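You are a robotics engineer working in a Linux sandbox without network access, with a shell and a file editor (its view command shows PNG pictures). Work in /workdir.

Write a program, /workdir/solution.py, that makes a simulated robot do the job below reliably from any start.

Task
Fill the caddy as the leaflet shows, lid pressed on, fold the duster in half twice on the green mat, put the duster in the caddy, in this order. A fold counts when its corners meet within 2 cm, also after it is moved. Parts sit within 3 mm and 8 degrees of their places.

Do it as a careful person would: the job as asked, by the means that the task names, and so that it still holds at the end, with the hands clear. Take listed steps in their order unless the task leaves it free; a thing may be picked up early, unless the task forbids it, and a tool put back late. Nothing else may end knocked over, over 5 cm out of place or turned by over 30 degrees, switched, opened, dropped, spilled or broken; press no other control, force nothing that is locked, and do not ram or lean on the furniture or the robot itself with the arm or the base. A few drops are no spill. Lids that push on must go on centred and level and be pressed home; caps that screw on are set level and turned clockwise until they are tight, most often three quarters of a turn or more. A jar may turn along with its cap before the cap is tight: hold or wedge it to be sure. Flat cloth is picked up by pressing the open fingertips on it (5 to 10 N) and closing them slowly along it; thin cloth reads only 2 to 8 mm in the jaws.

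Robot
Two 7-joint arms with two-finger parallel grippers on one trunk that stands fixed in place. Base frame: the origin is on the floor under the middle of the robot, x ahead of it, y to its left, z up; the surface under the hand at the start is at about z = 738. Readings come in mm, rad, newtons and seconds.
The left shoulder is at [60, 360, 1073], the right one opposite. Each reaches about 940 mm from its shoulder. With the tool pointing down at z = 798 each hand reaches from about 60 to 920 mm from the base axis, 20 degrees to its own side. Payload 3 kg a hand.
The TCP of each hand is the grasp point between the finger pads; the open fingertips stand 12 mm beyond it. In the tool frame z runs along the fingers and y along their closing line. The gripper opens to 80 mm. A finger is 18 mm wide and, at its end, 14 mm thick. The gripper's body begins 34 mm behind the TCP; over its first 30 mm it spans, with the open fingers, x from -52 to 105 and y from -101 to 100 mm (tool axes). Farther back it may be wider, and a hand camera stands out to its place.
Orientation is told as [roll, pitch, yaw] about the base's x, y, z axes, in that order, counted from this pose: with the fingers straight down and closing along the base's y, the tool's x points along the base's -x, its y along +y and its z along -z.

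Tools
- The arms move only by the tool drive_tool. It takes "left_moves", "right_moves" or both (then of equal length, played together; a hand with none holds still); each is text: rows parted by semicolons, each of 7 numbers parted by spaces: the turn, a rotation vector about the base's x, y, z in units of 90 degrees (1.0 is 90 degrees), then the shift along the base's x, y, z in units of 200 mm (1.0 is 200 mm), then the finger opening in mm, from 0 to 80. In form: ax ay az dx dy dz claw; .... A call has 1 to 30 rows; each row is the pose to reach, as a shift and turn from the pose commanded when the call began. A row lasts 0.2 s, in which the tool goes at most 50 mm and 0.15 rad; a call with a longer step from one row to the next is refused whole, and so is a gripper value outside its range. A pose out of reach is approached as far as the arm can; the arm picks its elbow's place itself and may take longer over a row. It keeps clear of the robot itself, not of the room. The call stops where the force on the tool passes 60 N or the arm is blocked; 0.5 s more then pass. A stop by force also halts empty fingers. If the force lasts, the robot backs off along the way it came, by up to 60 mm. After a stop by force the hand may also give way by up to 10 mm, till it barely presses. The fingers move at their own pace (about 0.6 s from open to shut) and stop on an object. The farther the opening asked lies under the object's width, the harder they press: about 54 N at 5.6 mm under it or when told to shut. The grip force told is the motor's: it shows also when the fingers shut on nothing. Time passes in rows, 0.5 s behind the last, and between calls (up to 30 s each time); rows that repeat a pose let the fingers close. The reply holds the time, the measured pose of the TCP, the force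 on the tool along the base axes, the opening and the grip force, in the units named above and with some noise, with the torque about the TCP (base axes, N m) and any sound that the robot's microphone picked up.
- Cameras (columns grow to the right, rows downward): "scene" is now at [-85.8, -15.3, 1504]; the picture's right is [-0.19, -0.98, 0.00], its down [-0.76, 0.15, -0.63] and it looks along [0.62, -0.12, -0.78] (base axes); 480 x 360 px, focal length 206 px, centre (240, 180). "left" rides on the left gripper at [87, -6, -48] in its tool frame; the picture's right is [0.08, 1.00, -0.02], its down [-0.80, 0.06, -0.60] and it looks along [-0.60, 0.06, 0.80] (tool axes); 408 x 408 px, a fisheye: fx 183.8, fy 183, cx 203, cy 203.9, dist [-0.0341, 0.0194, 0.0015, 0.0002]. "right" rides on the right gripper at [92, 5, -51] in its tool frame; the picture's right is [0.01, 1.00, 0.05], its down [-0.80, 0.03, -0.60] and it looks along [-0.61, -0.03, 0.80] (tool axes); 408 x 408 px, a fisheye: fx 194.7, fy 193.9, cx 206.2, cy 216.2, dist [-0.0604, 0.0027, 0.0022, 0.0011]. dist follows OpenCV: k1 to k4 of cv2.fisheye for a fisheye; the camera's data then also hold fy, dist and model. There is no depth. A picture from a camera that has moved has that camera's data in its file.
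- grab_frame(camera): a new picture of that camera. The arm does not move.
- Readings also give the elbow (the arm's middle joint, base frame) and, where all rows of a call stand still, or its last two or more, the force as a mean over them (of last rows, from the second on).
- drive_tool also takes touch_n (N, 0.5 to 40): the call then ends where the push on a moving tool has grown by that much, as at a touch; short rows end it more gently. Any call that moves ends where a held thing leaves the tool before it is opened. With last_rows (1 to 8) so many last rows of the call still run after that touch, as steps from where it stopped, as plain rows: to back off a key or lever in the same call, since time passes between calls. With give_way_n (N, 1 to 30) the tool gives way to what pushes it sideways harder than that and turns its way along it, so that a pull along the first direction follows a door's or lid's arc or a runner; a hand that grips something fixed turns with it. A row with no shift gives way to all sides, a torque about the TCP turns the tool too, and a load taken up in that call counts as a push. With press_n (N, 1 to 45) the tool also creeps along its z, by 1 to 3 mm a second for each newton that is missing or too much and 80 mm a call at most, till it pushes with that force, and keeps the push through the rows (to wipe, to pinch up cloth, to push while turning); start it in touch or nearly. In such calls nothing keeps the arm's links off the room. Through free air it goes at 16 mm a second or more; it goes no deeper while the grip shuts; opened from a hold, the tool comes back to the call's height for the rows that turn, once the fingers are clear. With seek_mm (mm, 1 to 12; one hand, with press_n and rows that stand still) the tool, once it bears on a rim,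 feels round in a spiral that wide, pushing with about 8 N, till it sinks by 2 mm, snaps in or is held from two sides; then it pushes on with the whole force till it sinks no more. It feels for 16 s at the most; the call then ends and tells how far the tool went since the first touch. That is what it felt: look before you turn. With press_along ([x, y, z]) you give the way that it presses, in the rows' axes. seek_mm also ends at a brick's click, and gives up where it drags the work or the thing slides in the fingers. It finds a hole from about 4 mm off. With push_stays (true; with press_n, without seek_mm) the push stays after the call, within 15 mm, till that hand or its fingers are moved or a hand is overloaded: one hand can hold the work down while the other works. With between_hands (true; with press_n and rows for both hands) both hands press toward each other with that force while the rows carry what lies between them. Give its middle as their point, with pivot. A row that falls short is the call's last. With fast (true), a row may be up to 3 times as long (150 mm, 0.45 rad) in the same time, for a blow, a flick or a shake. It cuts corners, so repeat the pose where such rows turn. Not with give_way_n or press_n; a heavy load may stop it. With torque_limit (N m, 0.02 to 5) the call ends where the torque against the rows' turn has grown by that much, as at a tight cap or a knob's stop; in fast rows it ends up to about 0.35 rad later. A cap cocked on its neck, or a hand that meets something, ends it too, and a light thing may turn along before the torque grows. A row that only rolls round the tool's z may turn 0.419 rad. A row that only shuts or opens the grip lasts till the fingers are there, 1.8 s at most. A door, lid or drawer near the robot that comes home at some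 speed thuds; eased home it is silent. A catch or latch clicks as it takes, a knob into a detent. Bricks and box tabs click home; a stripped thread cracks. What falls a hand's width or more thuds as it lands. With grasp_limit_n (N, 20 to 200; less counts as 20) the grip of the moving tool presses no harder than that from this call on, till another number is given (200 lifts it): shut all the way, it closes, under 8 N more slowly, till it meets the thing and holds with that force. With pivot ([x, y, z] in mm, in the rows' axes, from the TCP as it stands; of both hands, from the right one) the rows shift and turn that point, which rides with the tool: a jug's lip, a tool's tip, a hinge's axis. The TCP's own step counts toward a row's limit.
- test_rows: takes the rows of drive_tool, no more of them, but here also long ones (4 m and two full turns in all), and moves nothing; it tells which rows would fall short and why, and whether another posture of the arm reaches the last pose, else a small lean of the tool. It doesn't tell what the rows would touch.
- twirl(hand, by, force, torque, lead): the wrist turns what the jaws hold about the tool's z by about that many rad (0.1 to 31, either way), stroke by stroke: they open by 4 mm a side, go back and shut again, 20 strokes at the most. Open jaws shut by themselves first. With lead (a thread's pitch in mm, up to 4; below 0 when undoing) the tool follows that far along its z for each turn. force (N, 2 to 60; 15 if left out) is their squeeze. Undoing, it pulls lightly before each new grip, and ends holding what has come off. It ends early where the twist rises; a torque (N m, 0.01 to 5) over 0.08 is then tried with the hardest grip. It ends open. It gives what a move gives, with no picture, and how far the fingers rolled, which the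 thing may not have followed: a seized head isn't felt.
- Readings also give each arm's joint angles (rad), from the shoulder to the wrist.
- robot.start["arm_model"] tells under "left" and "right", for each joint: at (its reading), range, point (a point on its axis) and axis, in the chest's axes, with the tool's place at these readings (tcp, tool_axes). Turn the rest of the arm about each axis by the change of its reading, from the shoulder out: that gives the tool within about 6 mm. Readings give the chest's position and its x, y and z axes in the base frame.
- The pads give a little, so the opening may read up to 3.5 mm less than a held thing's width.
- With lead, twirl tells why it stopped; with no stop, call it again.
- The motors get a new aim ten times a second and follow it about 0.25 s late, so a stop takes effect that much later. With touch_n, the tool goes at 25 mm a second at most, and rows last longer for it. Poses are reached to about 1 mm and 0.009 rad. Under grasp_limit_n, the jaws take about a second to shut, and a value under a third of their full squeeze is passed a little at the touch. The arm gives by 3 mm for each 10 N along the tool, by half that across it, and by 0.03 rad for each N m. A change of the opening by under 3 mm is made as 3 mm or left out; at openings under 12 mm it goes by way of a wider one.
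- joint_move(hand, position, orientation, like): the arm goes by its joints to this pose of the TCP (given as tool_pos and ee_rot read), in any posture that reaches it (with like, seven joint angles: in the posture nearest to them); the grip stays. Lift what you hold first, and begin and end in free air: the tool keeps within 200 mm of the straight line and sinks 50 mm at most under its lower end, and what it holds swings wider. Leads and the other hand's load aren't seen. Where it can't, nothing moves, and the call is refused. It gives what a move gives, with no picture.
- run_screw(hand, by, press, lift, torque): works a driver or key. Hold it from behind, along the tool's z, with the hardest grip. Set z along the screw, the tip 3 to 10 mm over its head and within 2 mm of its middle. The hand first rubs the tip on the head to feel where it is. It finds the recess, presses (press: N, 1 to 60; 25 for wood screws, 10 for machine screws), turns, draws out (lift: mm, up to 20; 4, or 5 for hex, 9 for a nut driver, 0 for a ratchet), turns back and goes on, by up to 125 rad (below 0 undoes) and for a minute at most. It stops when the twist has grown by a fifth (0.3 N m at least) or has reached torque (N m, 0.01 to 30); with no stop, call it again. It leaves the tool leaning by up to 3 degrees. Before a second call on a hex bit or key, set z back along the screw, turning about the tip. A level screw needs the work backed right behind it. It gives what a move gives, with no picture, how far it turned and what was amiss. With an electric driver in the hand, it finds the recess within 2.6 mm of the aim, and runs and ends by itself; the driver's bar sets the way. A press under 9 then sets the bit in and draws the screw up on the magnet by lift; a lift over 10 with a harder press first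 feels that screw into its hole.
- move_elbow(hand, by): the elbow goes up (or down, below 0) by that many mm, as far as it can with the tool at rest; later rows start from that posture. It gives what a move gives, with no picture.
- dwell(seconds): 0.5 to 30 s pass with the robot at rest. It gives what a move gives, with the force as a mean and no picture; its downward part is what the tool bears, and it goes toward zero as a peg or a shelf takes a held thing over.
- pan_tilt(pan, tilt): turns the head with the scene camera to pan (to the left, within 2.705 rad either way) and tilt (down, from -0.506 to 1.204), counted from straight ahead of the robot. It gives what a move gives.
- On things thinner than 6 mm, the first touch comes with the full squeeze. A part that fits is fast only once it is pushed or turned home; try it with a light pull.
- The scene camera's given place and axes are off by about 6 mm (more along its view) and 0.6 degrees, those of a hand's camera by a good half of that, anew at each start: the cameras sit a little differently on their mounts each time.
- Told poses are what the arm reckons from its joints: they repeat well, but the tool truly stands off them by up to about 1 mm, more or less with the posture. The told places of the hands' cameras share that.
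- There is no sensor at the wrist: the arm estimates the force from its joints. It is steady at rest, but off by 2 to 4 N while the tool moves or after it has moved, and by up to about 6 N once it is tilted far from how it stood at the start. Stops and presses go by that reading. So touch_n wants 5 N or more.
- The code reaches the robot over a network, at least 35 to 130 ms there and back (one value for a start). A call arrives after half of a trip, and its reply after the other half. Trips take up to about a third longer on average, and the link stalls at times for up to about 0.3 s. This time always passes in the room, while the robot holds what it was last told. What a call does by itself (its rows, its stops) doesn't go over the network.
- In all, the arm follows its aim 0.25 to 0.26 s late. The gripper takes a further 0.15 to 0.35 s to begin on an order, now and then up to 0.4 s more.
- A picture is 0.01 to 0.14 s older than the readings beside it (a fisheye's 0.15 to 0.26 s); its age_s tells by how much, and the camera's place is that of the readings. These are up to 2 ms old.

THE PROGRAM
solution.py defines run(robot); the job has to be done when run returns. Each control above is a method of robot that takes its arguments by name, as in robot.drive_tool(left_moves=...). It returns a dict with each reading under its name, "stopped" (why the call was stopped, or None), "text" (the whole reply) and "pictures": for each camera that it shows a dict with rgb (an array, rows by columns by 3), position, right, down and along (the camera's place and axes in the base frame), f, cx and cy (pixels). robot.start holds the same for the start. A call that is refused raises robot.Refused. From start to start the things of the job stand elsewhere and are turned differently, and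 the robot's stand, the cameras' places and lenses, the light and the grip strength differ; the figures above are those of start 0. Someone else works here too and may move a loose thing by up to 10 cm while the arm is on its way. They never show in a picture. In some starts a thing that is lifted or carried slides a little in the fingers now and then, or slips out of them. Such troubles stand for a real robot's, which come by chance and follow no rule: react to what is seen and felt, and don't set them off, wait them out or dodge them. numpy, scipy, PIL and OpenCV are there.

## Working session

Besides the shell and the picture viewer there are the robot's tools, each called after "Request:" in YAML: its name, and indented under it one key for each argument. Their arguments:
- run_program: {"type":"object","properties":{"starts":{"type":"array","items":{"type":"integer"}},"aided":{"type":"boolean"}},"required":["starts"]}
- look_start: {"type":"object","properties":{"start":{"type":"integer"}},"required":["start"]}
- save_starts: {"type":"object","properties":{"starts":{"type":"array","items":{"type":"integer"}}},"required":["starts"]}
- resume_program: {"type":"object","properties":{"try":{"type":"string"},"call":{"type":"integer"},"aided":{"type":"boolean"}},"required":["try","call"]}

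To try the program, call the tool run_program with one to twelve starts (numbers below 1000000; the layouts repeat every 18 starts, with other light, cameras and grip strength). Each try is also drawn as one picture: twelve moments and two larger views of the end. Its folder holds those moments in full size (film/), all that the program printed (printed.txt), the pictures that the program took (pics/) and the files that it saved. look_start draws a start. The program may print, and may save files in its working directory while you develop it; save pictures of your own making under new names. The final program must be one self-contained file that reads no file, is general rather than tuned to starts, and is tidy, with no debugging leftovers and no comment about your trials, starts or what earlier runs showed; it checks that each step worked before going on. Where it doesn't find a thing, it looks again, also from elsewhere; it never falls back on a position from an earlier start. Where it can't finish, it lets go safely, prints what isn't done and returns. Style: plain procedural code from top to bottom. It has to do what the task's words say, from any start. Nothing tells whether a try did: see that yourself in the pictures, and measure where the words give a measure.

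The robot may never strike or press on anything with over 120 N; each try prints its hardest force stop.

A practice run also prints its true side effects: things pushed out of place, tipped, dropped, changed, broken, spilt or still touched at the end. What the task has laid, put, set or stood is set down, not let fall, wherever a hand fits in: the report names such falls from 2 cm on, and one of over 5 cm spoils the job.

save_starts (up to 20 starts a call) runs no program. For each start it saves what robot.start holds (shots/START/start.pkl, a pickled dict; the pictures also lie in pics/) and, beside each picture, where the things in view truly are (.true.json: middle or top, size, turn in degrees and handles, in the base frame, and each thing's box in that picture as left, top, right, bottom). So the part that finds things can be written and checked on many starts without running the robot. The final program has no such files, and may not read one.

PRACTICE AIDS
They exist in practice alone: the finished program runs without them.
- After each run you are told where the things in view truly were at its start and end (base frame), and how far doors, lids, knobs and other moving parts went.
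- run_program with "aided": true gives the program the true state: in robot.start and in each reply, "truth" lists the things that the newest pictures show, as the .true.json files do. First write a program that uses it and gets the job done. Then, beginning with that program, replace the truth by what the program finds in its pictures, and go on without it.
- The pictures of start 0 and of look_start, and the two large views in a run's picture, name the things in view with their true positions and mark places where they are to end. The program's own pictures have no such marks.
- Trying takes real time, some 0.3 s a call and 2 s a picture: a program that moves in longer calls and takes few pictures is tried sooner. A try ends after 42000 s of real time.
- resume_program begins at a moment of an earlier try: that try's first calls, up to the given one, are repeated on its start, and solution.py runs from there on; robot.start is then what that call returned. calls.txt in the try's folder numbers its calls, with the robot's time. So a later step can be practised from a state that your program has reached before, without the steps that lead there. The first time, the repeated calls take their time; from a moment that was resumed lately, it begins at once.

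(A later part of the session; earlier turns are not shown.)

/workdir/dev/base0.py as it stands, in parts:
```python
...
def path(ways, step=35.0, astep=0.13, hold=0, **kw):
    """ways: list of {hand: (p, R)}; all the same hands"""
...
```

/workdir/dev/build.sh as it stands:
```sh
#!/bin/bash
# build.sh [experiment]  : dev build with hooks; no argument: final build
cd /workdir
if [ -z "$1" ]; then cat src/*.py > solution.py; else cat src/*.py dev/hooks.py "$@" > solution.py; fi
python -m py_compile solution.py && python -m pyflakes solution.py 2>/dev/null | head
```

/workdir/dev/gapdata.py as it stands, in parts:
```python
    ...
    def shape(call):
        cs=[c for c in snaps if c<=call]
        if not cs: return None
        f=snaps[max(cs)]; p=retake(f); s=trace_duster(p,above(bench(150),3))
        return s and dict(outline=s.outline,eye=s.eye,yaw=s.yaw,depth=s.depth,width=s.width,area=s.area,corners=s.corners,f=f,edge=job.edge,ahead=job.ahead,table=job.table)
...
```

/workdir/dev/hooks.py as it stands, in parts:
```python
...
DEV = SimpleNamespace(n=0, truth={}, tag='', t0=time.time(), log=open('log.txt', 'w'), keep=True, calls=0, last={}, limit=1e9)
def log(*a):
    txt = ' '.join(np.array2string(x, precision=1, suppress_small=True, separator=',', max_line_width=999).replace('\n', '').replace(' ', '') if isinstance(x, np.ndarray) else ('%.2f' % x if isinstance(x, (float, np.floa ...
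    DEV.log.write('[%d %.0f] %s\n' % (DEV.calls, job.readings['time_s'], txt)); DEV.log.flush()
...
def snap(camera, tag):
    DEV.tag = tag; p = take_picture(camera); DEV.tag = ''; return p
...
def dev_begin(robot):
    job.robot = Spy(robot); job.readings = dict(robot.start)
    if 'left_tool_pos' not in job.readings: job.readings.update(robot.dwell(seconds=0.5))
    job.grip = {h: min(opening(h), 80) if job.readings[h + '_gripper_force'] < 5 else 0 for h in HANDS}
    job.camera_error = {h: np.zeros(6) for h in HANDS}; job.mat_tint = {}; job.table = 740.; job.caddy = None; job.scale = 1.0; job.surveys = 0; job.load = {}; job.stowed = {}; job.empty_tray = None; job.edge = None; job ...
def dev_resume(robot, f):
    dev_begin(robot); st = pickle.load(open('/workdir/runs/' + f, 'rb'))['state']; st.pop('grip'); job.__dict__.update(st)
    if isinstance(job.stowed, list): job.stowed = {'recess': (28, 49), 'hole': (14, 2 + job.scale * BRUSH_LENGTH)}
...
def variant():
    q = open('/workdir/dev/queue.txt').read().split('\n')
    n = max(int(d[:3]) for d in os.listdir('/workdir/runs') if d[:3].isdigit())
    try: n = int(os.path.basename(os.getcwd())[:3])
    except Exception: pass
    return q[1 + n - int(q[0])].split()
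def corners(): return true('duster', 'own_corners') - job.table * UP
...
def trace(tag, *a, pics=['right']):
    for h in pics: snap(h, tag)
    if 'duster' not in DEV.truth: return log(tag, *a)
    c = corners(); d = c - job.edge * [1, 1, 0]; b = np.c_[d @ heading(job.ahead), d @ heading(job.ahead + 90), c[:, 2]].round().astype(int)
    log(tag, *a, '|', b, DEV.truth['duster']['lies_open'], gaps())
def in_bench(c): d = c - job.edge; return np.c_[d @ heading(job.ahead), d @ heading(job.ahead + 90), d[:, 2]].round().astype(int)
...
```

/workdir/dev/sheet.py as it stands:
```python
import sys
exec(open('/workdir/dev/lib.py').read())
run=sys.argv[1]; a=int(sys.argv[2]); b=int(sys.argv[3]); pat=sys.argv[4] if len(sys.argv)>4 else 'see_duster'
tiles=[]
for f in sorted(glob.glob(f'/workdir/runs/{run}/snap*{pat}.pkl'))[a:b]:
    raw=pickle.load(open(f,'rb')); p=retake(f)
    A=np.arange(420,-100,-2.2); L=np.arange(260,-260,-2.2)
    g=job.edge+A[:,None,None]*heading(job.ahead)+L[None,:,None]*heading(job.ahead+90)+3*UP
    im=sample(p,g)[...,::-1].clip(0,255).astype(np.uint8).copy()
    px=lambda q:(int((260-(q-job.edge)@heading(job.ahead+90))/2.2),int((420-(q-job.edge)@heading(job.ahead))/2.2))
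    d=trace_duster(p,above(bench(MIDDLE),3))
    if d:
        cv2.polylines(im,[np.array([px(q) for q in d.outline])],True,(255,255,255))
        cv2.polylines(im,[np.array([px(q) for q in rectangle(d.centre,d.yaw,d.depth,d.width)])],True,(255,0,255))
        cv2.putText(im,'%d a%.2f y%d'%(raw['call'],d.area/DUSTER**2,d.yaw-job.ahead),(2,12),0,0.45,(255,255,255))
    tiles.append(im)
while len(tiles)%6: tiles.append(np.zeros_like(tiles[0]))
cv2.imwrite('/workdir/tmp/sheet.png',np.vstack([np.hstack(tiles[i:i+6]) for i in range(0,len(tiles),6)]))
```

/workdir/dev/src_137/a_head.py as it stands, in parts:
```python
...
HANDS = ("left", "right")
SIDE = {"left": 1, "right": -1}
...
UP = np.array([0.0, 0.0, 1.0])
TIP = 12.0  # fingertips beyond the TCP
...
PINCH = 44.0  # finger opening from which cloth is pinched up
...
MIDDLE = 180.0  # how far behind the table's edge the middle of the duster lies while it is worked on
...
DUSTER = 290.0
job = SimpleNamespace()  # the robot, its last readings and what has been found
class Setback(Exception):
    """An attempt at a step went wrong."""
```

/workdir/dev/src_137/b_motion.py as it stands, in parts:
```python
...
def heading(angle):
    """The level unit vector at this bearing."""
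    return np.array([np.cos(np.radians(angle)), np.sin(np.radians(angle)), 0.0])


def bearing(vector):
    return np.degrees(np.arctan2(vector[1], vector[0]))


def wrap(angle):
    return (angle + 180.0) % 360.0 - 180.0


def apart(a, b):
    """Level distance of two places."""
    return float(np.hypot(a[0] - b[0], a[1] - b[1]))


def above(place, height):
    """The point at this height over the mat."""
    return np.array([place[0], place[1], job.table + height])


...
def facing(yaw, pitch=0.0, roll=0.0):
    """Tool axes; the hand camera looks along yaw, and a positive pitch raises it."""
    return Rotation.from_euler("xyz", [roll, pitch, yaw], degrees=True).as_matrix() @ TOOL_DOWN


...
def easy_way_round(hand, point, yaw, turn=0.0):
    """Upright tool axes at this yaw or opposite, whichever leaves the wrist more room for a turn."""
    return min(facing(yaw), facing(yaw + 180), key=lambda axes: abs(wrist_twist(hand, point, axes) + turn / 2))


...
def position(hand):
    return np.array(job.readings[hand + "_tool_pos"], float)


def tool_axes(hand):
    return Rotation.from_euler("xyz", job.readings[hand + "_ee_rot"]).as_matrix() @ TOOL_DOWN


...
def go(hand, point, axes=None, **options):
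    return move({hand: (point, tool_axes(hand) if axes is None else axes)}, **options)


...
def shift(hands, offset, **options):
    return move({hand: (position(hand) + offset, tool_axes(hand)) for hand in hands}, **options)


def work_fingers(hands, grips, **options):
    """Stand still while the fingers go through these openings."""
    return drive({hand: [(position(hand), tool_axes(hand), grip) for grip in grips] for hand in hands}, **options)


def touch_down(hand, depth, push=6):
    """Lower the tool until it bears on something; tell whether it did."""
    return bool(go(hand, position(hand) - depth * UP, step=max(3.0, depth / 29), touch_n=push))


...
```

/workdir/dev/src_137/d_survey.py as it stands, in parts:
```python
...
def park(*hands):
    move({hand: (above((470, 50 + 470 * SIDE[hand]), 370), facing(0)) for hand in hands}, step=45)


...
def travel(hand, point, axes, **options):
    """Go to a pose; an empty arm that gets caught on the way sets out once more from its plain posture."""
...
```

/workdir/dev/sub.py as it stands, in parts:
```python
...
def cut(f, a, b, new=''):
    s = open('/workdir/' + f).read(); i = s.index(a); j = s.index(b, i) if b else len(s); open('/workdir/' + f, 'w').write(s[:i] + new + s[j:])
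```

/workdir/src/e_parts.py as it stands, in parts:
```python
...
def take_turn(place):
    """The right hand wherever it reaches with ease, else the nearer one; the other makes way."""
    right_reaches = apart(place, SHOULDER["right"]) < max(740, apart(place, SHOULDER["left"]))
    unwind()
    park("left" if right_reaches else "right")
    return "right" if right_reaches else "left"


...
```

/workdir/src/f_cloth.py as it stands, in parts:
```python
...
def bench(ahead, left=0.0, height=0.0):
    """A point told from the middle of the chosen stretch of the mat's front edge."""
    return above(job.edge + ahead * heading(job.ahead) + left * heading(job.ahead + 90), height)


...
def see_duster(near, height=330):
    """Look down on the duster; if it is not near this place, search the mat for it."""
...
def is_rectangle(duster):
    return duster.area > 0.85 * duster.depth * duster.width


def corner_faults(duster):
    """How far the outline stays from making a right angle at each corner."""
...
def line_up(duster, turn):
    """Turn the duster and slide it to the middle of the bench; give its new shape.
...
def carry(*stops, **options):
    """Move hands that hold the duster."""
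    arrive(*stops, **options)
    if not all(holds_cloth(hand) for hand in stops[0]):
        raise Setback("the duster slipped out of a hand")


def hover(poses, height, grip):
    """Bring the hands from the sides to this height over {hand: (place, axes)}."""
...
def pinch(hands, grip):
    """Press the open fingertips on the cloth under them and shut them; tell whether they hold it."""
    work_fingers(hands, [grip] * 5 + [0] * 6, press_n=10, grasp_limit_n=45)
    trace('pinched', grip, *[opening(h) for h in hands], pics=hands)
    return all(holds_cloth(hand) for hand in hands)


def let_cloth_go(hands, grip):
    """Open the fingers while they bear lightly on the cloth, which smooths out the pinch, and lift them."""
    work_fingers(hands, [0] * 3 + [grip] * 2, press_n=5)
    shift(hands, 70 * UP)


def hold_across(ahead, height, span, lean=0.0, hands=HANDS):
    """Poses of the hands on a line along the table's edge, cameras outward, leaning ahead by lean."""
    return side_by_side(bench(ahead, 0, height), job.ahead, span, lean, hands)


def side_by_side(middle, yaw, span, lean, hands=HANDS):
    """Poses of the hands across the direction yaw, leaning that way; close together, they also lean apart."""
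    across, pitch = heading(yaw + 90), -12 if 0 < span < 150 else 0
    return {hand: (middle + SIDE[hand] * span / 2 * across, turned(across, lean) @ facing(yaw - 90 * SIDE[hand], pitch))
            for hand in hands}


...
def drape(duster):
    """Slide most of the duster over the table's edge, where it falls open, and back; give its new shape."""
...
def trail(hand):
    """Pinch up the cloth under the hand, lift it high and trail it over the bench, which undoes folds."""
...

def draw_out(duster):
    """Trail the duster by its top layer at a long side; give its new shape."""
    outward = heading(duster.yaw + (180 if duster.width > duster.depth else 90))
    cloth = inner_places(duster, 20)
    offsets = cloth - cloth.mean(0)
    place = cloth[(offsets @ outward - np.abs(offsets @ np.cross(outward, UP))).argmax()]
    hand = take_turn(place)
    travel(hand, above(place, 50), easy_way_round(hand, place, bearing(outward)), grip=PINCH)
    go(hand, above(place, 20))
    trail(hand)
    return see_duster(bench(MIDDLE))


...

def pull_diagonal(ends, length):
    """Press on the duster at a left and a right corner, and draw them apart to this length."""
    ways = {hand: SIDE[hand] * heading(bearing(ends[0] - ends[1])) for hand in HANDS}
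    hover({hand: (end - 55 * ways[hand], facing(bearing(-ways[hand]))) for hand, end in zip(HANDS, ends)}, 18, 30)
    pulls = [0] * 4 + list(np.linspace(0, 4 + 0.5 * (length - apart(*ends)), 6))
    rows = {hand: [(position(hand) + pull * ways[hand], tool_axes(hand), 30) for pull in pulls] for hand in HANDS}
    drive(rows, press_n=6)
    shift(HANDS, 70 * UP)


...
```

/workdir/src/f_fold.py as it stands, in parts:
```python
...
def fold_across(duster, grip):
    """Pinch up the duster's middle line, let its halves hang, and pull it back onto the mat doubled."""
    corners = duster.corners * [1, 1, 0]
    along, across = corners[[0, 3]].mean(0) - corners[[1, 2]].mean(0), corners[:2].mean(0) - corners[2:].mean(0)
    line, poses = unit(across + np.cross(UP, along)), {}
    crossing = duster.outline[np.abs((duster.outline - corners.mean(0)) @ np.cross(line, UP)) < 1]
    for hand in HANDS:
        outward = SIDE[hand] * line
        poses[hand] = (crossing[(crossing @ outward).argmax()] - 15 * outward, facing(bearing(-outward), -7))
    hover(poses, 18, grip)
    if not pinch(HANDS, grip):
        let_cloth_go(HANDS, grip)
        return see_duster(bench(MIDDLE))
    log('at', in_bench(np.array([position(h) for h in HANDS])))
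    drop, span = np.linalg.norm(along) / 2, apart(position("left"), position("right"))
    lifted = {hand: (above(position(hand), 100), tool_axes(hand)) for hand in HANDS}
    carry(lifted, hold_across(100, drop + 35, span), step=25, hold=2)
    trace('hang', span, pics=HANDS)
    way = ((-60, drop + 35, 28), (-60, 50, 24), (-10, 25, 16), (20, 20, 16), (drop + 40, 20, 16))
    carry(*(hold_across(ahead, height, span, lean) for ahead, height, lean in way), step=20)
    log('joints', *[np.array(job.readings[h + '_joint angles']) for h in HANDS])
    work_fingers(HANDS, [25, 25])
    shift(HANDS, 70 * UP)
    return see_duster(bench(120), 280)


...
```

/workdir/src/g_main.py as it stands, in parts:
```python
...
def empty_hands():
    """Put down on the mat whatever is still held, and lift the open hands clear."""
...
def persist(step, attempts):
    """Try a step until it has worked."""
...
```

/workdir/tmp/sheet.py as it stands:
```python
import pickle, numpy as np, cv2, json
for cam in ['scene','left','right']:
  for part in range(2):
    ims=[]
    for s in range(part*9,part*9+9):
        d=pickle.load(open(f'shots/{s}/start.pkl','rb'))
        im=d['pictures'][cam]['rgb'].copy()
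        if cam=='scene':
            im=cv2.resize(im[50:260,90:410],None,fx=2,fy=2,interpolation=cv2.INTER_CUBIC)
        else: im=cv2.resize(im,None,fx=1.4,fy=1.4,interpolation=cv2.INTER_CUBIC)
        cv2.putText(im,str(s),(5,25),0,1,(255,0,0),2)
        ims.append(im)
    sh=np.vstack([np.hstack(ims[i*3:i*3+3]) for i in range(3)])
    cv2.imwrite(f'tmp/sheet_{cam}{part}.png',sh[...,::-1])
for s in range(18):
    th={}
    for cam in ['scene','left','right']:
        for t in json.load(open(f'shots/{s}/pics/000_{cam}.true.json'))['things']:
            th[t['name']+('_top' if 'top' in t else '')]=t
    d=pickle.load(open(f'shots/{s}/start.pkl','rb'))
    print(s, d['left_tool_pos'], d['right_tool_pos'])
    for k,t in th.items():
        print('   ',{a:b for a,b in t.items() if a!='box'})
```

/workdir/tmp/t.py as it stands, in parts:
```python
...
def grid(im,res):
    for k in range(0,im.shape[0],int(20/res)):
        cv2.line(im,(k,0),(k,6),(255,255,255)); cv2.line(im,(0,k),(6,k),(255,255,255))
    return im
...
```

Request:
resume_program:
  try: "136_start3024"
  call: 227
  aided: true

```text
start 3024: the program ran to its end; ended at 2492 s after 1010 calls; force stops 0; side effects: none; picture: runs/140_start3024/film.png
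truly, at the start (base frame, mm): wax tin middle [774.0, 75.0, 757.0], turned 113.0 degrees; wax brush middle [653.0, 184.0, 747.0], turned 169.0 degrees; tin lid middle [744.0, 258.0, 743.0], turned 63.0 degrees; duster middle [500.0, 203.0, 754.0], its own corners [[593.0, 241.0, 739.0], [589.0, 159.0, 752.0], [394.0, 193.0, 738.0], [473.0, 301.0, 738.0]], 27% lying open; green mat top [699.0, -129.0, 738.0], turned -92.0 degrees; caddy top [583.0, -429.0, 743.0], turned -85.0 degrees; waxing caddy leaflet middle [848.0, -241.0, 865.0], turned -85.0 degrees; caddy middle [548.0, -432.0, 752.0], turned -85.0 degrees
truly, at the end (base frame, mm): wax tin middle [439.0, -397.0, 769.0], turned 115.0 degrees; wax brush middle [447.0, -495.0, 800.0], turned 14.0 degrees; tin lid middle [439.0, -397.0, 787.0], turned 65.0 degrees; duster middle [529.0, 16.0, 740.0], its own corners [[388.0, 164.0, 743.0], [413.0, -82.0, 772.0], [665.0, -139.0, 739.0], [681.0, 154.0, 738.0]], 96% lying open; green mat top [699.0, -129.0, 738.0], turned -92.0 degrees; caddy top [582.0, -429.0, 743.0], turned -85.0 degrees; waxing caddy leaflet middle [848.0, -241.0, 865.0], turned -85.0 degrees
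Attempt 1 to fold again failed: the hands did not catch both layers of the duster.
Attempt 2 to fold again failed: stopped in row 4 (right hand): the held thing left the tool; the commanded pose is now the measured one.
Attempt 3 to fold again failed: the duster did not fall open.
```

```bash
cd /workdir && grep -E "SETBACK|CRASH|STOP|ONCE|TWICE|STOWED|drawn|draped|scooped" runs/140_start3024/log.txt | sed 's/|.* \[/| [/' | cut -c1-130
```

```text
[44 411] draped 0.73 [306.,269.,38.] | [276,200,290,181,328,328]
[63 452] draped 1.03 [312.,301.,30.] | [288,278,277,287,407,391]
[89 512] draped 1.07 [308.,305.,8.] | [291,293,282,286,417,398]
[164 645] ONCE 158.82 313.29 0.93 | [1,9,292,295,293,294]
[208 732] scooped 35 2.70 2.70 [-0.4,0.7,1.,2.7,-2.5,0.9,1.] [-0.2,0.8,1.,2.6,-2.3,0.9,1.1] | [2,8,277,281,278,280]
[210 738] SETBACK fold_again the hands did not catch both layers of the duster
[250 808] drawn out 0.45 | [210,260,153,31,289,191]
[269 849] draped 0.57 [337.,185.,29.] | [229,294,241,31,325,207]
[287 889] draped 0.57 [196.,318.,43.] | [232,273,248,33,306,209]
[305 930] draped 0.57 [191.,323.,42.] | [225,280,249,34,314,203]
[324 968] draped 0.59 [324.,178.,25.] | [294,296,64,32,328,263]
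[351 1029] draped 0.59 [322.,178.,26.] | [288,296,65,27,322,264]
[364 1055] drawn out 0.36 | [62,48,149,47,95,105]
[382 1093] draped 0.36 [199.,204.,38.] | [59,47,155,60,106,112]
[401 1136] draped 0.37 [207.,199.,41.] | [64,47,162,64,111,120]
[419 1174] draped 0.37 [201.,205.,41.] | [54,51,156,60,111,108]
[437 1215] draped 0.36 [198.,205.,42.] | [55,53,157,59,111,107]
[456 1251] draped 0.37 [208.,198.,41.] | [64,53,164,61,113,116]
[462 1264] STOP arrive<carry<trail stopped in row 4 (right hand): the held thing left the tool; the commanded pose is now the meas
[462 1266] SETBACK fold_again stopped in row 4 (right hand): the held thing left the tool; the commanded pose is now the
[501 1334] draped 0.37 [204.,202.,41.] | [73,50,168,60,109,126]
[519 1374] draped 0.36 [197.,205.,42.] | [71,53,168,59,111,123]
[537 1415] draped 0.36 [199.,205.,42.] | [74,55,169,56,110,122]
[555 1450] draped 0.37 [207.,199.,39.] | [71,56,173,63,118,125]
[568 1480] drawn out 0.55 | [111,82,223,245,283,218]
[595 1539] draped 0.62 [316.,183.,14.] | [147,80,237,293,322,245]
[613 1577] draped 0.63 [186.,313.,12.] | [146,81,232,288,318,242]
[631 1618] draped 0.84 [304.,305.,19.] | [208,286,233,291,409,286]
[649 1660] draped 1.03 [310.,303.,49.] | [236,291,250,292,407,340]
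[675 1721] draped 1.03 [309.,301.,44.] | [241,288,249,292,416,332]
[693 1763] draped 1.04 [311.,300.,48.] | [246,294,249,283,416,334]
[719 1824] draped 1.02 [315.,299.,42.] | [241,292,239,281,414,321]
[737 1865] draped 1.01 [310.,306.,49.] | [217,295,249,294,409,324]
[763 1925] draped 1.02 [314.,304.,50.] | [234,293,249,289,417,324]
[781 1965] draped 1.03 [311.,302.,42.] | [241,295,240,285,412,328]
[807 2026] draped 1.04 [307.,304.,49.] | [245,294,245,290,414,336]
[825 2067] draped 1.04 [310.,301.,49.] | [243,286,252,291,412,339]
[851 2127] draped 1.03 [317.,298.,44.] | [240,285,247,293,416,327]
[869 2168] draped 1.03 [311.,299.,49.] | [245,294,245,279,412,331]
[895 2228] draped 1.04 [308.,303.,41.] | [243,295,245,283,412,334]
[913 2268] draped 1.05 [311.,305.,51.] | [236,294,251,293,416,334]
[939 2328] draped 1.03 [311.,305.,42.] | [235,295,251,291,416,331]
[957 2370] draped 1.03 [311.,301.,42.] | [242,294,240,288,413,329]
[987 2445] draped 1.05 [309.,308.,40.] | [244,296,240,294,411,338]
[1005 2488] draped 1.05 [311.,305.,37.] | [249,293,260,293,411,359]
[1005 2488] SETBACK fold_again the duster did not fall open
[1009 2492] CRASH ~~~~^^^^^^^^^^^^^^^
```

```bash
cd /workdir && ls runs/140_start3024/snap*see_duster.pkl | wc -l; python dev/sheet.py 140_start3024 10 52
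```

```text
98
```

View /workdir/tmp/sheet.png

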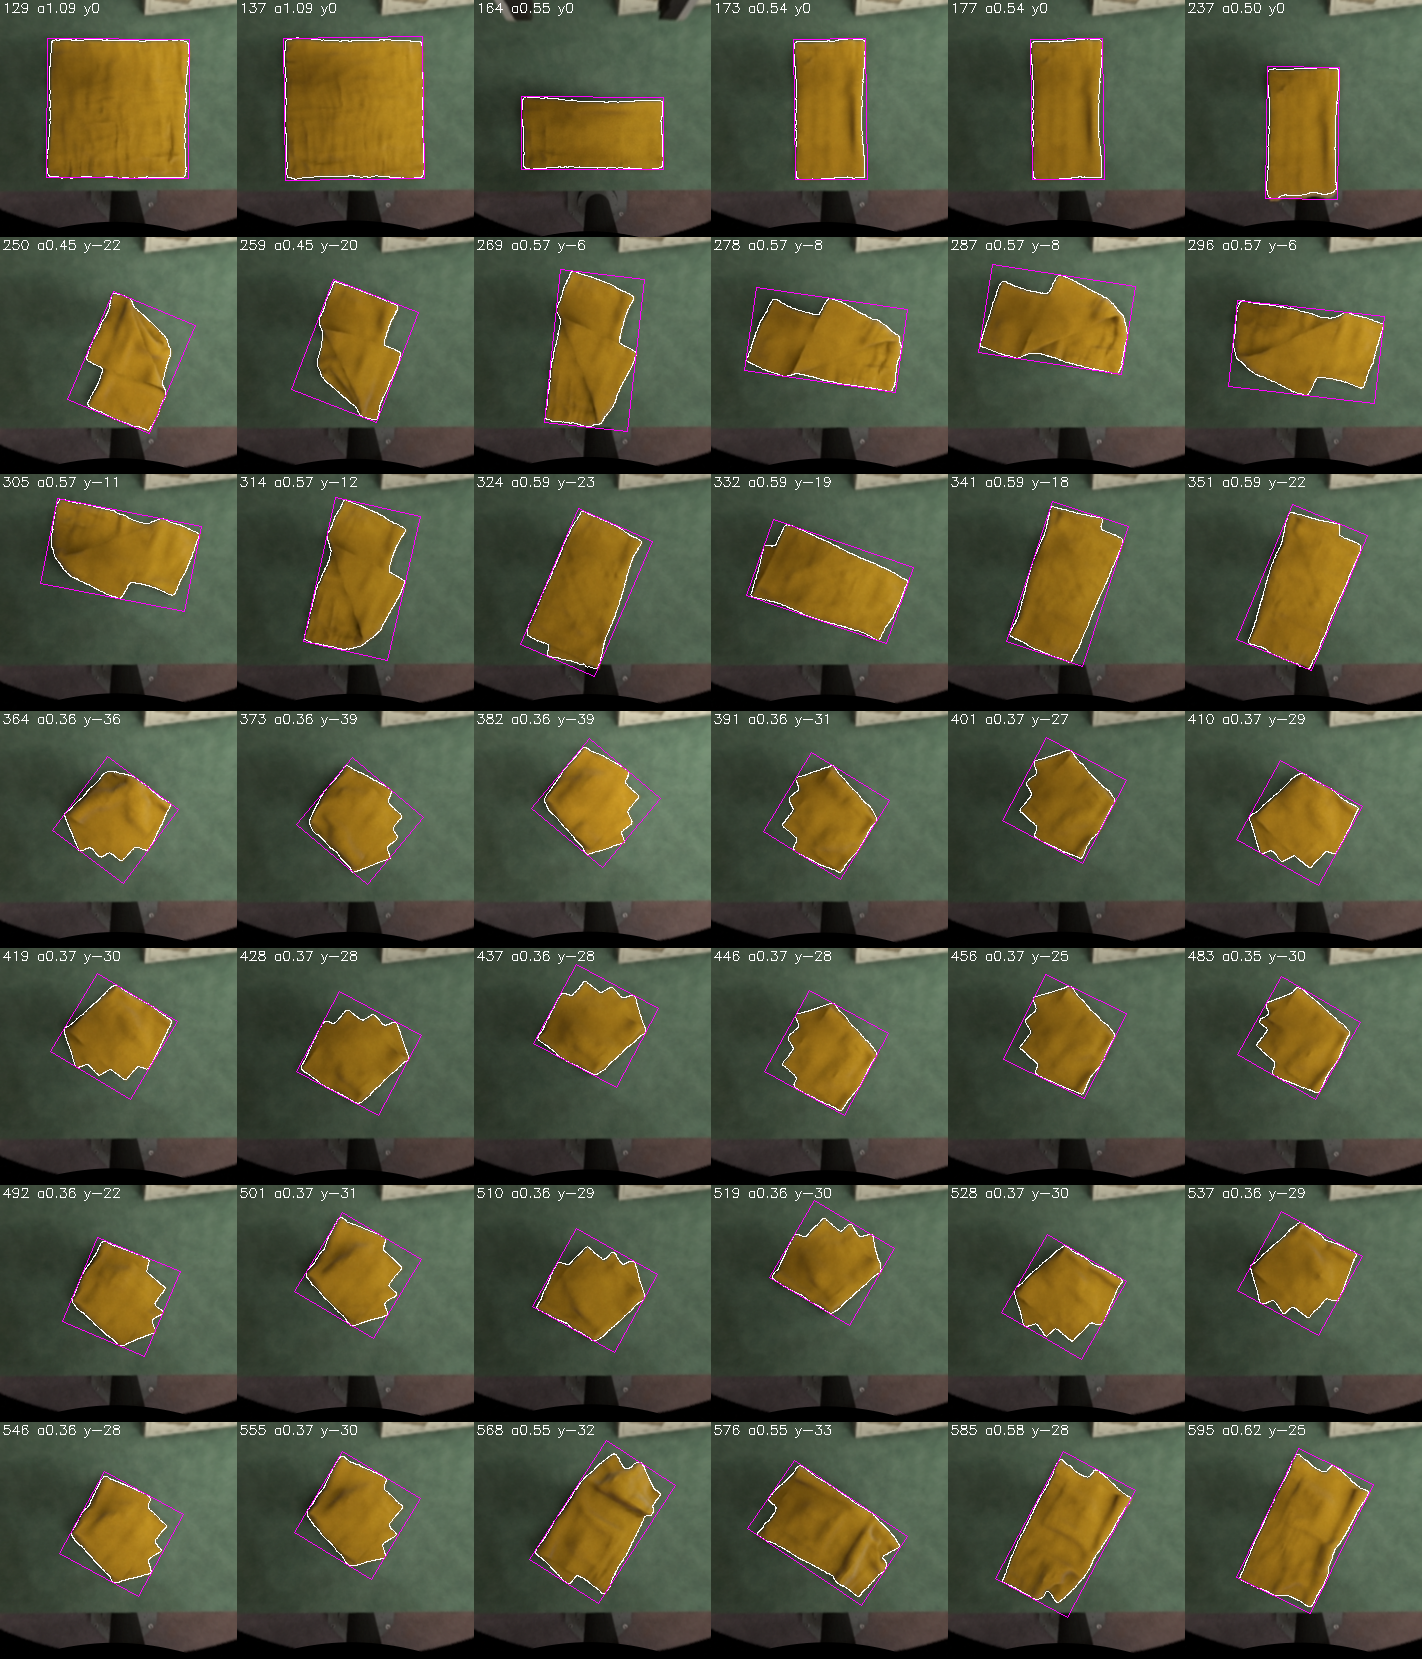

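```bash
cd /workdir && python dev/sheet.py 140_start3024 52 76; for f in runs/1[0-3]*/log.txt; do if grep -q "drawn out" $f; then echo -n "${f:5:14} "; grep -E "\] (drawn out|draped|ONCE|TWICE)" $f | awk '{if($3=="drawn")printf "D%s ",$5; else if($3=="draped")printf "%s ",$4; else printf "%s ",$3}'; echo; fi; done
```

```text
114_start202/l 0.41 0.70 0.65 0.87 0.81 0.78 0.65 D0.34 0.52 0.62 0.61 0.58 0.58 0.92 0.79 0.93 0.78 0.93 0.71 D0.42 
123_start2011/ 0.27 0.49 0.54 0.57 0.54 0.54 D0.30 0.35 0.35 0.36 0.68 0.73 0.74 1.02 ONCE 
133_start3014/ 0.50 0.78 1.04 0.54 0.54 0.54 0.54 0.53 D0.43 0.70 0.84 0.83 1.05 ONCE TWICE TWICE 
133_start3017/ 0.51 0.81 1.04 0.56 0.57 0.57 0.58 D0.36 0.63 0.64 1.07 ONCE TWICE TWICE 
133_start3019/ 0.25 0.31 0.41 0.40 0.54 0.47 0.50 0.52 0.51 D0.21 0.21 0.23 0.22 0.24 0.24 0.22 D0.29 0.34 0.39 0.43 0.55 0.62 0.64 0.84 0.88 0.98 1.00 
```

View /workdir/tmp/sheet.png

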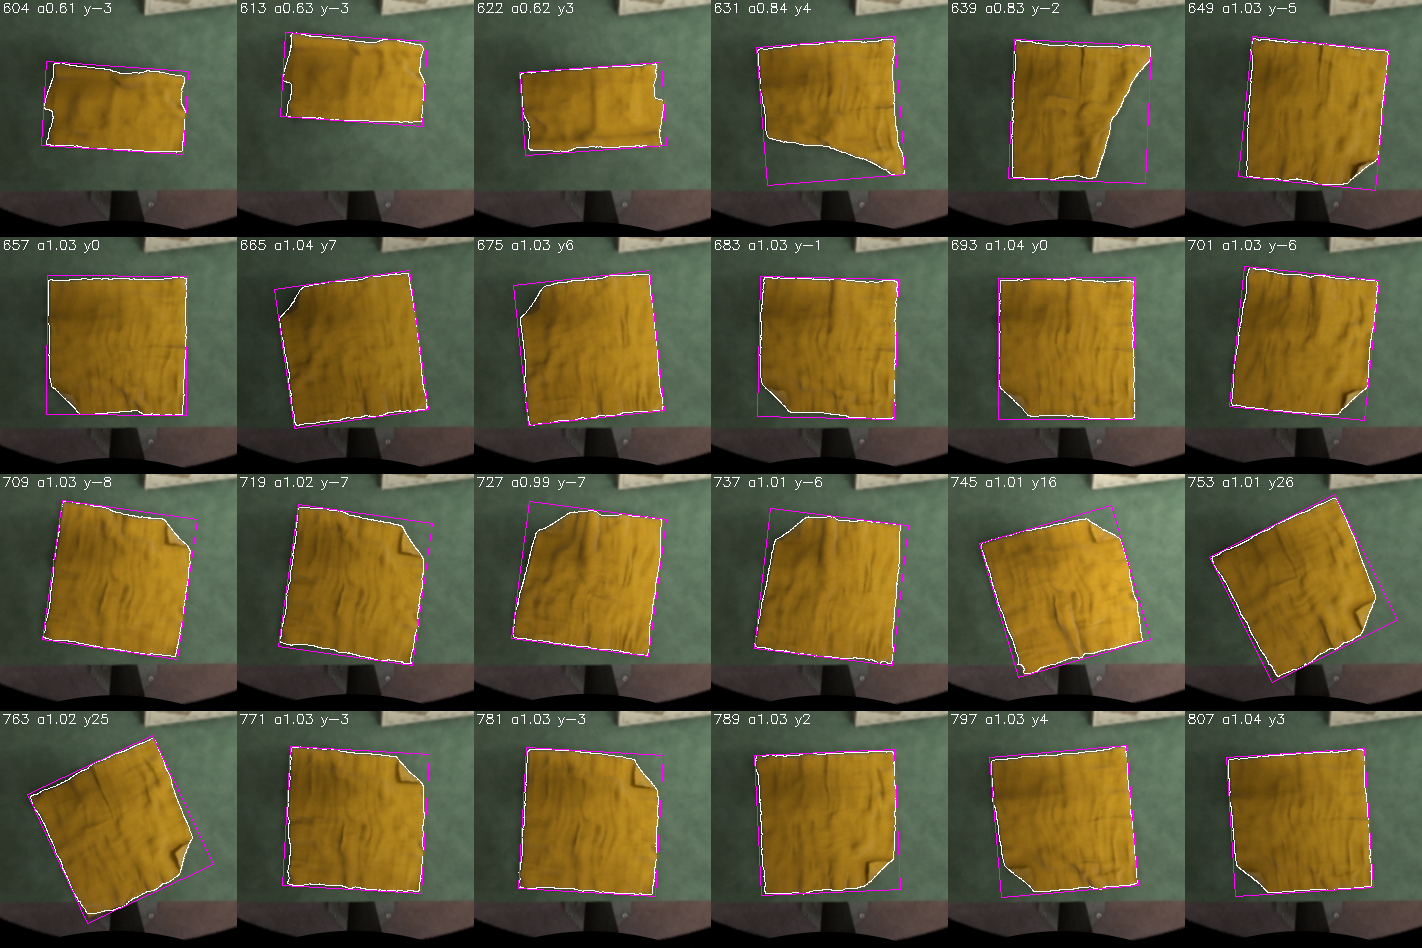

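```bash
cd /workdir && head -3 runs/140_start3024/calls.txt; tail -2 runs/140_start3024/calls.txt; cp -r src dev/src_140; cat > tmp/e.py <<'E'
import sys; sys.path.insert(0,'/workdir/dev')
from sub import sub, cut
cut('src/f_cloth.py', 'def draw_out(duster):', 'def pull_diagonal', '''def hang_and_lay(drop):
    """Lift the duster that both hands pinch, let it hang that far over the table's edge and pull it back on the mat."""
    span = apart(position("left"), position("right"))
    lifted = {hand: (above(position(hand), 100), tool_axes(hand)) for hand in HANDS}
    carry(lifted, hold_across(100, drop + 35, span), step=25, hold=2)
    trace('hang', span, pics=HANDS)
    way = ((-60, drop + 35, 28), (-60, 50, 24), (-10, 25, 16), (20, 20, 16), (drop + 40, 20, 16))
    carry(*(hold_across(ahead, height, span, lean) for ahead, height, lean in way), step=20)
    log('joints', *[np.array(job.readings[h + '_joint angles']) for h in HANDS])


def draw_out(duster):
    """Trail the duster by its top layer at the ends of a long side, or at one of them; give its new shape."""
    duster = line_up(duster, wrap(job.ahead - duster.yaw - (180 if duster.width > 1.2 * duster.depth else 90)))
    cloth = duster.grid[ndimage.minimum_filter(duster.mask, (PINCH + 10, 26))]
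    ends = {hand: cloth[(cloth @ heading(job.ahead + 55 * SIDE[hand])).argmax()] for hand in HANDS}
    across = ends["left"] - ends["right"]
    log('draw out', in_bench(np.array(list(ends.values()))))
    if across @ heading(job.ahead + 90) > 150:
        hover(side_by_side(ends["right"] + across / 2, bearing(across) - 90, np.linalg.norm(across), 0), 20, PINCH)
        if pinch(HANDS, PINCH):
            hang_and_lay(DUSTER - 30)
        let_cloth_go(HANDS, PINCH)
    else:
        hand = take_turn(ends["right"])
        travel(hand, above(ends["right"], 50), easy_way_round(hand, ends["right"], job.ahead + 90), grip=PINCH)
        go(hand, above(ends["right"], 20))
        trail(hand)
    return see_duster(bench(MIDDLE))


def stroke_out(duster, corner):
    """Hold the open duster down with one hand, and stroke a curled corner flat with the other; give its new shape."""
    hand, other = HANDS if corner < 2 else HANDS[::-1]
    way = heading(duster.yaw + 45 + 90 * corner)
    hover({hand: (duster.centre + 70 * way, facing(bearing(-way))),
           other: (duster.centre - 130 * way, facing(bearing(way)))}, TIP + 5, 14)
    touch_down(other, 10)
    shift([hand], 110 * way, step=10)
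    touch_down(hand, 10)
    trace('stroked', pics=[hand])
    shift(HANDS, 70 * UP)
    return see_duster(bench(MIDDLE))


def open_out(duster):
    """Let one side after the other fall open until the whole duster shows; give its shape."""
    areas = []
    for count in range(24):
        if duster.area > 0.95 * DUSTER ** 2 and corner_faults(duster).max() >= 24:
            duster = stroke_out(duster, corner_faults(duster).argmax())
            trace('stroked out', corner_faults(duster), pics=[])
        if duster.area > 0.95 * DUSTER ** 2 and corner_faults(duster).max() < 24 and count:
            return duster
        areas.append(duster.area)
        stuck = len(areas) > 4 and duster.area < min(0.75 * DUSTER ** 2, 1.1 * areas[-5])
        if stuck or is_rectangle(duster) and duster.area < 0.65 * DUSTER ** 2:
            duster, areas = draw_out(duster), []
            trace('drawn out', round(duster.area / DUSTER ** 2, 2), pics=[])
        else:
            askew = duster.yaw - job.ahead if duster.area > 0.6 * DUSTER ** 2 else 0
            duster = drape(line_up(duster, wrap((90 if count % 2 else 180) - askew)))
            trace('draped', round(duster.area / DUSTER ** 2, 2), np.array([duster.depth, duster.width, corner_faults(duster).max()]).round(), pics=[])
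    raise Setback("the duster did not fall open")


''')
cut('src/f_fold.py', "    drop, span = np.linalg.norm(along) / 2", "    work_fingers(HANDS, [25, 25])", '''    hang_and_lay(np.linalg.norm(along) / 2)
''')
E
python tmp/e.py; cat > dev/x_open.py <<'E'
import glob
def run(robot):
    s = os.getcwd().split('start')[-1]
    try:
        dev_resume(robot, sorted(glob.glob(f'/workdir/runs/*_start{s}/snap*end.pkl'))[-1][14:]); DEV.limit = job.readings['time_s'] + 500; DEV.short = 1
        empty_hands(); park(*HANDS)
        d = see_duster(bench(MIDDLE)); trace('BEGIN', d.area / DUSTER ** 2, corner_faults(d), pics=[])
        d = open_out(d); trace('OPEN', d.area / DUSTER ** 2, corner_faults(d), pics=[])
    except Exception as e:
        log('CRASH', traceback.format_exc()[-400:])
    snap('right', 'end')
E
dev/build.sh dev/x_open.py
```

```text
1 2.1 s drive_tool
2 2.2 s grab_frame
3 2.2 s grab_frame
1236 2491.5 s drive_tool
1237 2491.6 s grab_frame
```

Request:
resume_program:
  try: "140_start3024"
  call: 920
  aided: true

```text
start 3024: the program ran to its end; ended at 1797 s after 81 calls; force stops 1, the hardest at 74 N; side effects: duster on the floor; picture: runs/141_start3024/film.png
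truly, at the start (base frame, mm): wax tin middle [774.0, 75.0, 757.0], turned 113.0 degrees; wax brush middle [653.0, 184.0, 747.0], turned 169.0 degrees; tin lid middle [744.0, 258.0, 743.0], turned 63.0 degrees; duster middle [500.0, 203.0, 754.0], its own corners [[593.0, 241.0, 739.0], [589.0, 159.0, 752.0], [394.0, 193.0, 738.0], [473.0, 301.0, 738.0]], 27% lying open; green mat top [699.0, -129.0, 738.0], turned -92.0 degrees; caddy top [583.0, -429.0, 743.0], turned -85.0 degrees; waxing caddy leaflet middle [848.0, -241.0, 865.0], turned -85.0 degrees; caddy middle [548.0, -432.0, 752.0], turned -85.0 degrees
truly, at the end (base frame, mm): wax tin middle [439.0, -397.0, 769.0], turned 115.0 degrees; wax brush middle [447.0, -495.0, 800.0], turned 14.0 degrees; tin lid middle [439.0, -397.0, 787.0], turned 65.0 degrees; duster middle [310.0, 19.0, 11.0], its own corners [[330.0, -65.0, -3.0], [347.0, -98.0, -4.0], [299.0, 97.0, 3.0], [426.0, 97.0, -4.0]], 32% lying open; green mat top [699.0, -129.0, 738.0], turned -92.0 degrees; caddy top [582.0, -429.0, 743.0], turned -85.0 degrees; ladder rung middle [466.0, -655.0, 848.0], turned -92.0 degrees; ladder rung middle [529.0, -657.0, 848.0], turned -92.0 degrees; caddy middle [547.0, -432.0, 752.0], turned -85.0 degrees; ladder rung middle [591.0, -660.0, 848.0], turned -92.0 degrees; rung stand middle [529.0, -657.0, 753.0], turned -2.0 degrees
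```

```bash
cd /workdir; grep -vE "slide|slid|turned|line up" runs/141_start3024/log.txt | cut -c1-200
```

```text
[9 1704] wound right [2.8,-1.1,-1.8,1.4,-0.9,1.6,1.1]
[10 1704] FELL lift_hands<take_plain_posture<unwind [-1.2,-0.5,0.7,2.3,0.3,1.2,-0.7] [2.9,-1.1,-1.6,1.3,-0.9,1.7,1.1] n: row 3 (row 3: joint 1 at its end (1 is at the shoulder); short by 17.0 mm and 0
[11 1706] FELL lift_hands<take_plain_posture<unwind [-1.2,-0.5,0.7,2.3,0.3,1.2,-0.7] [2.9,-1.1,-1.6,1.3,-1.,1.7,1.1] n: row 1 (row 1: joint 1 at its end (1 is at the shoulder); short by 23.0 mm and 0.
[27 1728] wound left [-1.2,-0.5,0.7,2.3,0.3,1.2,-0.7]
[80 1794] CRASH Traceback (most recent call last):
  File "solution.py", line 1800, in run
    d = see_duster(bench(MIDDLE)); trace('BEGIN', d.area / DUSTER ** 2, corner_faults(d), pics=[])
  File "solution.py", line 1159, in see_duster
    raise Setback("the duster was not found")
<run_path>.Setback: the duster was not found
```

```bash
cd /workdir && cat > dev/x_cycle.py <<'E'
def dog_ear():
    d = see_duster(bench(MIDDLE)); d = line_up(d, job.ahead - d.yaw); way = heading(d.yaw + 315); p = d.corners[3] - 40 * way
    take_turn(p); travel('right', above(p, 50), easy_way_round('right', p, bearing(way) + 90), grip=34); go('right', above(p, 20))
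    pinch(['right'], 34); go('right', above(p - 20 * way, 40), step=10); go('right', above(p - 60 * way, 22), step=10)
    work_fingers(['right'], [12] * 2); go('right', above(p - 90 * way, 22), step=10); shift(['right'], 70 * UP)
def run(robot):
    try:
        dev_begin(robot); DEV.keep = False; DEV.limit = 800
        persist(find_caddy, 3)
        for step in (seat_tin, close_tin, stand_brush): persist(step, 7)
        DEV.keep = True; snap('right', 'filled'); log('FILLED', job.scale); DEV.short = 1
        DEV.limit = job.readings['time_s'] + 2300
        persist(fold_once, 3); log('AGAIN'); persist(fold_once, 3); persist(fold_again, 3); log('AGAIN'); persist(fold_once, 3)
        persist(fold_again, 3); persist(stow_duster, 2); log('DONE')
    except Exception as e:
        log('CRASH', traceback.format_exc()[-600:])
    DEV.keep = True; snap('right', 'end')
E
dev/build.sh dev/x_cycle.py; cat > dev/seq.sh <<'E'
for f in /workdir/runs/$1_*/log.txt; do echo -n "$(basename $(dirname $f)) "; grep -E "\] (drawn out|draped|stroked out|ONCE|TWICE|STOWED|AGAIN|SETBACK|CRASH|DONE|measured|STOP)" $f | awk '{if($3=="drawn")printf "D%s ",$5; else if($3=="draped")printf "%s ",$4; else if($3=="measured")printf "m"; else if($3=="stroked")printf "S%s ",$5; else if($3=="SETBACK"||$3=="STOP")printf "<%s> ",substr($0,1,90); else if($3=="ONCE"||$3=="TWICE"||$3=="STOWED")printf " %s%s ",$3,$NF; else printf "%s ",$3}'; echo; done
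E
```

```text
(no output)
```

Request:
run_program:
  starts: [3024,3025,3027,3028]
  aided: true

```text
start 3024: the program ran to its end; ended at 2652 s after 1361 calls; force stops 0; side effects: none; picture: runs/142_start3024/film.png
truly, at the start (base frame, mm): wax tin middle [774.0, 75.0, 757.0], turned 113.0 degrees; wax brush middle [653.0, 184.0, 747.0], turned 169.0 degrees; tin lid middle [744.0, 258.0, 743.0], turned 63.0 degrees; duster middle [500.0, 203.0, 754.0], its own corners [[593.0, 241.0, 739.0], [589.0, 159.0, 752.0], [394.0, 193.0, 738.0], [473.0, 301.0, 738.0]], 27% lying open; green mat top [699.0, -129.0, 738.0], turned -92.0 degrees; caddy top [583.0, -429.0, 743.0], turned -85.0 degrees; waxing caddy leaflet middle [848.0, -241.0, 865.0], turned -85.0 degrees; caddy middle [548.0, -432.0, 752.0], turned -85.0 degrees
truly, at the end (base frame, mm): wax tin middle [440.0, -398.0, 769.0], turned 115.0 degrees; wax brush middle [448.0, -495.0, 800.0], turned 19.0 degrees; tin lid middle [440.0, -398.0, 787.0], turned 65.0 degrees; duster middle [515.0, 19.0, 741.0], its own corners [[679.0, 42.0, 739.0], [646.0, 113.0, 746.0], [353.0, 85.0, 743.0], [392.0, 85.0, 741.0]], 55% lying open; green mat top [699.0, -129.0, 738.0], turned -92.0 degrees; caddy top [583.0, -429.0, 743.0], turned -85.0 degrees; waxing caddy leaflet middle [848.0, -241.0, 865.0], turned -85.0 degrees
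Attempt 1 to fold once failed: the duster did not fall open.

start 3025: the program ran to its end; ended at 2606 s after 1426 calls; force stops 0; side effects: none; picture: runs/142_start3025/film.png
truly, at the start (base frame, mm): wax tin middle [677.0, 107.0, 757.0], turned 119.0 degrees; wax brush middle [596.0, 255.0, 746.0], turned 179.0 degrees; tin lid middle [503.0, 366.0, 743.0], turned -170.0 degrees; duster middle [439.0, 126.0, 755.0], its own corners [[479.0, 187.0, 738.0], [534.0, 129.0, 741.0], [382.0, 115.0, 738.0], [344.0, 155.0, 738.0]], 24% lying open; green mat top [699.0, -45.0, 737.0], turned -82.0 degrees; caddy top [637.0, -374.0, 743.0], turned -86.0 degrees; caddy middle [603.0, -376.0, 752.0], turned -86.0 degrees; ladder rung middle [571.0, -604.0, 840.0], turned -82.0 degrees; ladder rung middle [629.0, -596.0, 840.0], turned -82.0 degrees; ladder rung middle [686.0, -587.0, 840.0], turned -82.0 degrees
truly, at the end (base frame, mm): wax tin middle [495.0, -341.0, 768.0], turned 127.0 degrees; wax brush middle [502.0, -438.0, 799.0], turned 43.0 degrees; tin lid middle [495.0, -341.0, 786.0], turned -177.0 degrees; duster middle [510.0, -1.0, 740.0], its own corners [[397.0, -176.0, 741.0], [675.0, -109.0, 740.0], [611.0, 167.0, 756.0], [350.0, 111.0, 738.0]], 93% lying open; green mat top [699.0, -45.0, 737.0], turned -82.0 degrees; caddy top [638.0, -374.0, 743.0], turned -86.0 degrees; caddy middle [603.0, -377.0, 752.0], turned -86.0 degrees
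Attempt 1 to fold once failed: a hand did not get to its place.
Attempt 1 to fold once failed: the duster does not lie flat.
Attempt 1 to fold again failed: a hand did not get to its place.

start 3027: the program ran to its end; ended at 1208 s after 617 calls; force stops 0; side effects: none; picture: runs/142_start3027/film.png
truly, at the start (base frame, mm): wax tin middle [849.0, 59.0, 763.0], turned 62.0 degrees; wax brush middle [763.0, 132.0, 752.0], turned 160.0 degrees; tin lid middle [697.0, -115.0, 748.0], turned 44.0 degrees; duster middle [610.0, 118.0, 758.0], its own corners [[712.0, 151.0, 743.0], [697.0, 80.0, 765.0], [496.0, 85.0, 743.0], [575.0, 209.0, 743.0]], 26% lying open; green mat top [758.0, -185.0, 742.0], turned -101.0 degrees; caddy top [640.0, -460.0, 748.0], turned -103.0 degrees; caddy middle [603.0, -451.0, 758.0], turned -103.0 degrees; ladder rung middle [448.0, -668.0, 839.0], turned -101.0 degrees
truly, at the end (base frame, mm): wax tin middle [503.0, -376.0, 776.0], turned 83.0 degrees; wax brush middle [478.0, -481.0, 810.0], turned 19.0 degrees; tin lid middle [503.0, -376.0, 796.0], turned 42.0 degrees; duster middle [617.0, 84.0, 744.0], its own corners [[438.0, 179.0, 730.0], [701.0, 252.0, 743.0], [801.0, -15.0, 743.0], [525.0, -89.0, 746.0]], 95% lying open; green mat top [758.0, -185.0, 742.0], turned -101.0 degrees; caddy top [642.0, -460.0, 748.0], turned -103.0 degrees; waxing caddy leaflet middle [939.0, -279.0, 884.0], turned -98.0 degrees
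Attempt 1 to fold once failed: a hand did not get to its place.
Attempt 2 to fold once failed: a hand did not get to its place.
Attempt 3 to fold once failed: a hand did not get to its place.

start 3028: the program ran to its end; ended at 2604 s after 1225 calls; force stops 0; side effects: none; picture: runs/142_start3028/film.png
truly, at the start (base frame, mm): wax tin middle [678.0, -187.0, 757.0], turned 179.0 degrees; wax brush middle [609.0, 47.0, 746.0], turned 157.0 degrees; tin lid middle [693.0, -3.0, 742.0], turned -31.0 degrees; duster middle [422.0, -33.0, 752.0], its own corners [[473.0, 18.0, 737.0], [527.0, -35.0, 750.0], [360.0, -32.0, 737.0], [348.0, 37.0, 737.0]], 25% lying open; green mat top [592.0, -269.0, 736.0], turned -104.0 degrees; caddy top [427.0, -528.0, 742.0], turned -84.0 degrees; caddy middle [389.0, -532.0, 752.0], turned -84.0 degrees; ladder rung middle [375.0, -767.0, 836.0], turned -104.0 degrees; ladder rung middle [320.0, -753.0, 836.0], turned -104.0 degrees; ladder rung middle [265.0, -740.0, 836.0], turned -104.0 degrees; waxing caddy leaflet middle [817.0, -337.0, 863.0], turned -104.0 degrees
truly, at the end (base frame, mm): wax tin middle [274.0, -497.0, 770.0], turned -177.0 degrees; tin lid middle [274.0, -497.0, 789.0], turned -54.0 degrees; duster middle [484.0, 3.0, 738.0], its own corners [[330.0, -121.0, 739.0], [613.0, -157.0, 737.0], [636.0, 134.0, 737.0], [358.0, 159.0, 747.0]], 96% lying open; green mat top [592.0, -269.0, 736.0], turned -104.0 degrees; caddy top [428.0, -529.0, 742.0], turned -84.0 degrees; waxing caddy leaflet middle [817.0, -337.0, 863.0], turned -104.0 degrees
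```

```bash
cd /workdir && bash dev/seq.sh 142
```

```text
142_start3024 0.69 0.77 1.03 mm ONCE[4,4,288,293,292,289] AGAIN D0.57 0.43 D0.91 0.93 0.93 0.95 1.07 mm ONCE[3,2,296,294,294,296]  TWICE[5,2,7,10,8,8] AGAIN D0.30 D0.50 D0.55 0.42 D0.50 0.41 D0.44 0.36 0.35 0.36 0.35 D0.34 0.33 0.35 0.35 D0.31 D0.31 D0.29 0.29 D0.28 0.29 0.31 D0.49 D0.43 <[1254 2444] SETBACK fold_once the duster did not fall open> 0.51 D0.54 0.55 CRASH 
142_start3025 0.49 0.61 0.99 <[301 462] SETBACK fold_once a hand did not get to its place> S[8.,5.1,7.1,37.4] 1.06 mm ONCE[5,1,290,293,294,289] AGAIN D0.56 0.44 0.46 0.47 0.59 D0.95 mmmmmmm<[713 1237] SETBACK fold_once the duster does not lie flat> 1.08 mm ONCE[2,2,297,297,298,296]  TWICE[3,2,2,5,4,3] AGAIN D0.31 0.32 D0.34 0.62 0.67 0.67 0.71 0.69 0.93 1.05 m ONCE[15,15,293,294,307,280] <[1178 2136] SETBACK fold_again a hand did not get to its place> D0.55 0.44 D0.48 0.48 0.72 0.83 1.06 mmmCRASH 
142_start3027 <[135 176] STOP work_fingers<fit_in<put_round stopped in row 3 (right hand): it sank and be> 0.54 0.77 1.06 mmm ONCE[5,2,291,295,297,290] AGAIN D0.45 D0.45 D0.58 0.74 0.90 <[521 1009] STOP line_up<open_out<fold_once stopped in row 10 (right hand): the arm was blo> 0.88 <[539 1062] STOP line_up<open_out<fold_once stopped in row 11 (right hand): the arm was blo> 1.04 <[564 1130] SETBACK fold_once a hand did not get to its place> <[588 1168] SETBACK fold_once a hand did not get to its place> <[612 1203] SETBACK fold_once a hand did not get to its place> CRASH 
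142_start3028 0.43 0.75 0.90 0.92 1.02 mmmmm ONCE[5,4,295,295,299,291] AGAIN D0.43 D0.44 D0.54 0.65 0.85 0.88 1.02 mm ONCE[7,4,291,294,297,288]  TWICE[3,3,3,7,5,4] AGAIN D0.47 D0.34 D0.51 0.50 0.55 D0.64 0.62 0.55 D0.56 0.57 D0.58 0.55 0.58 0.57 0.58 D0.60 0.99 mmmmCRASH 
```

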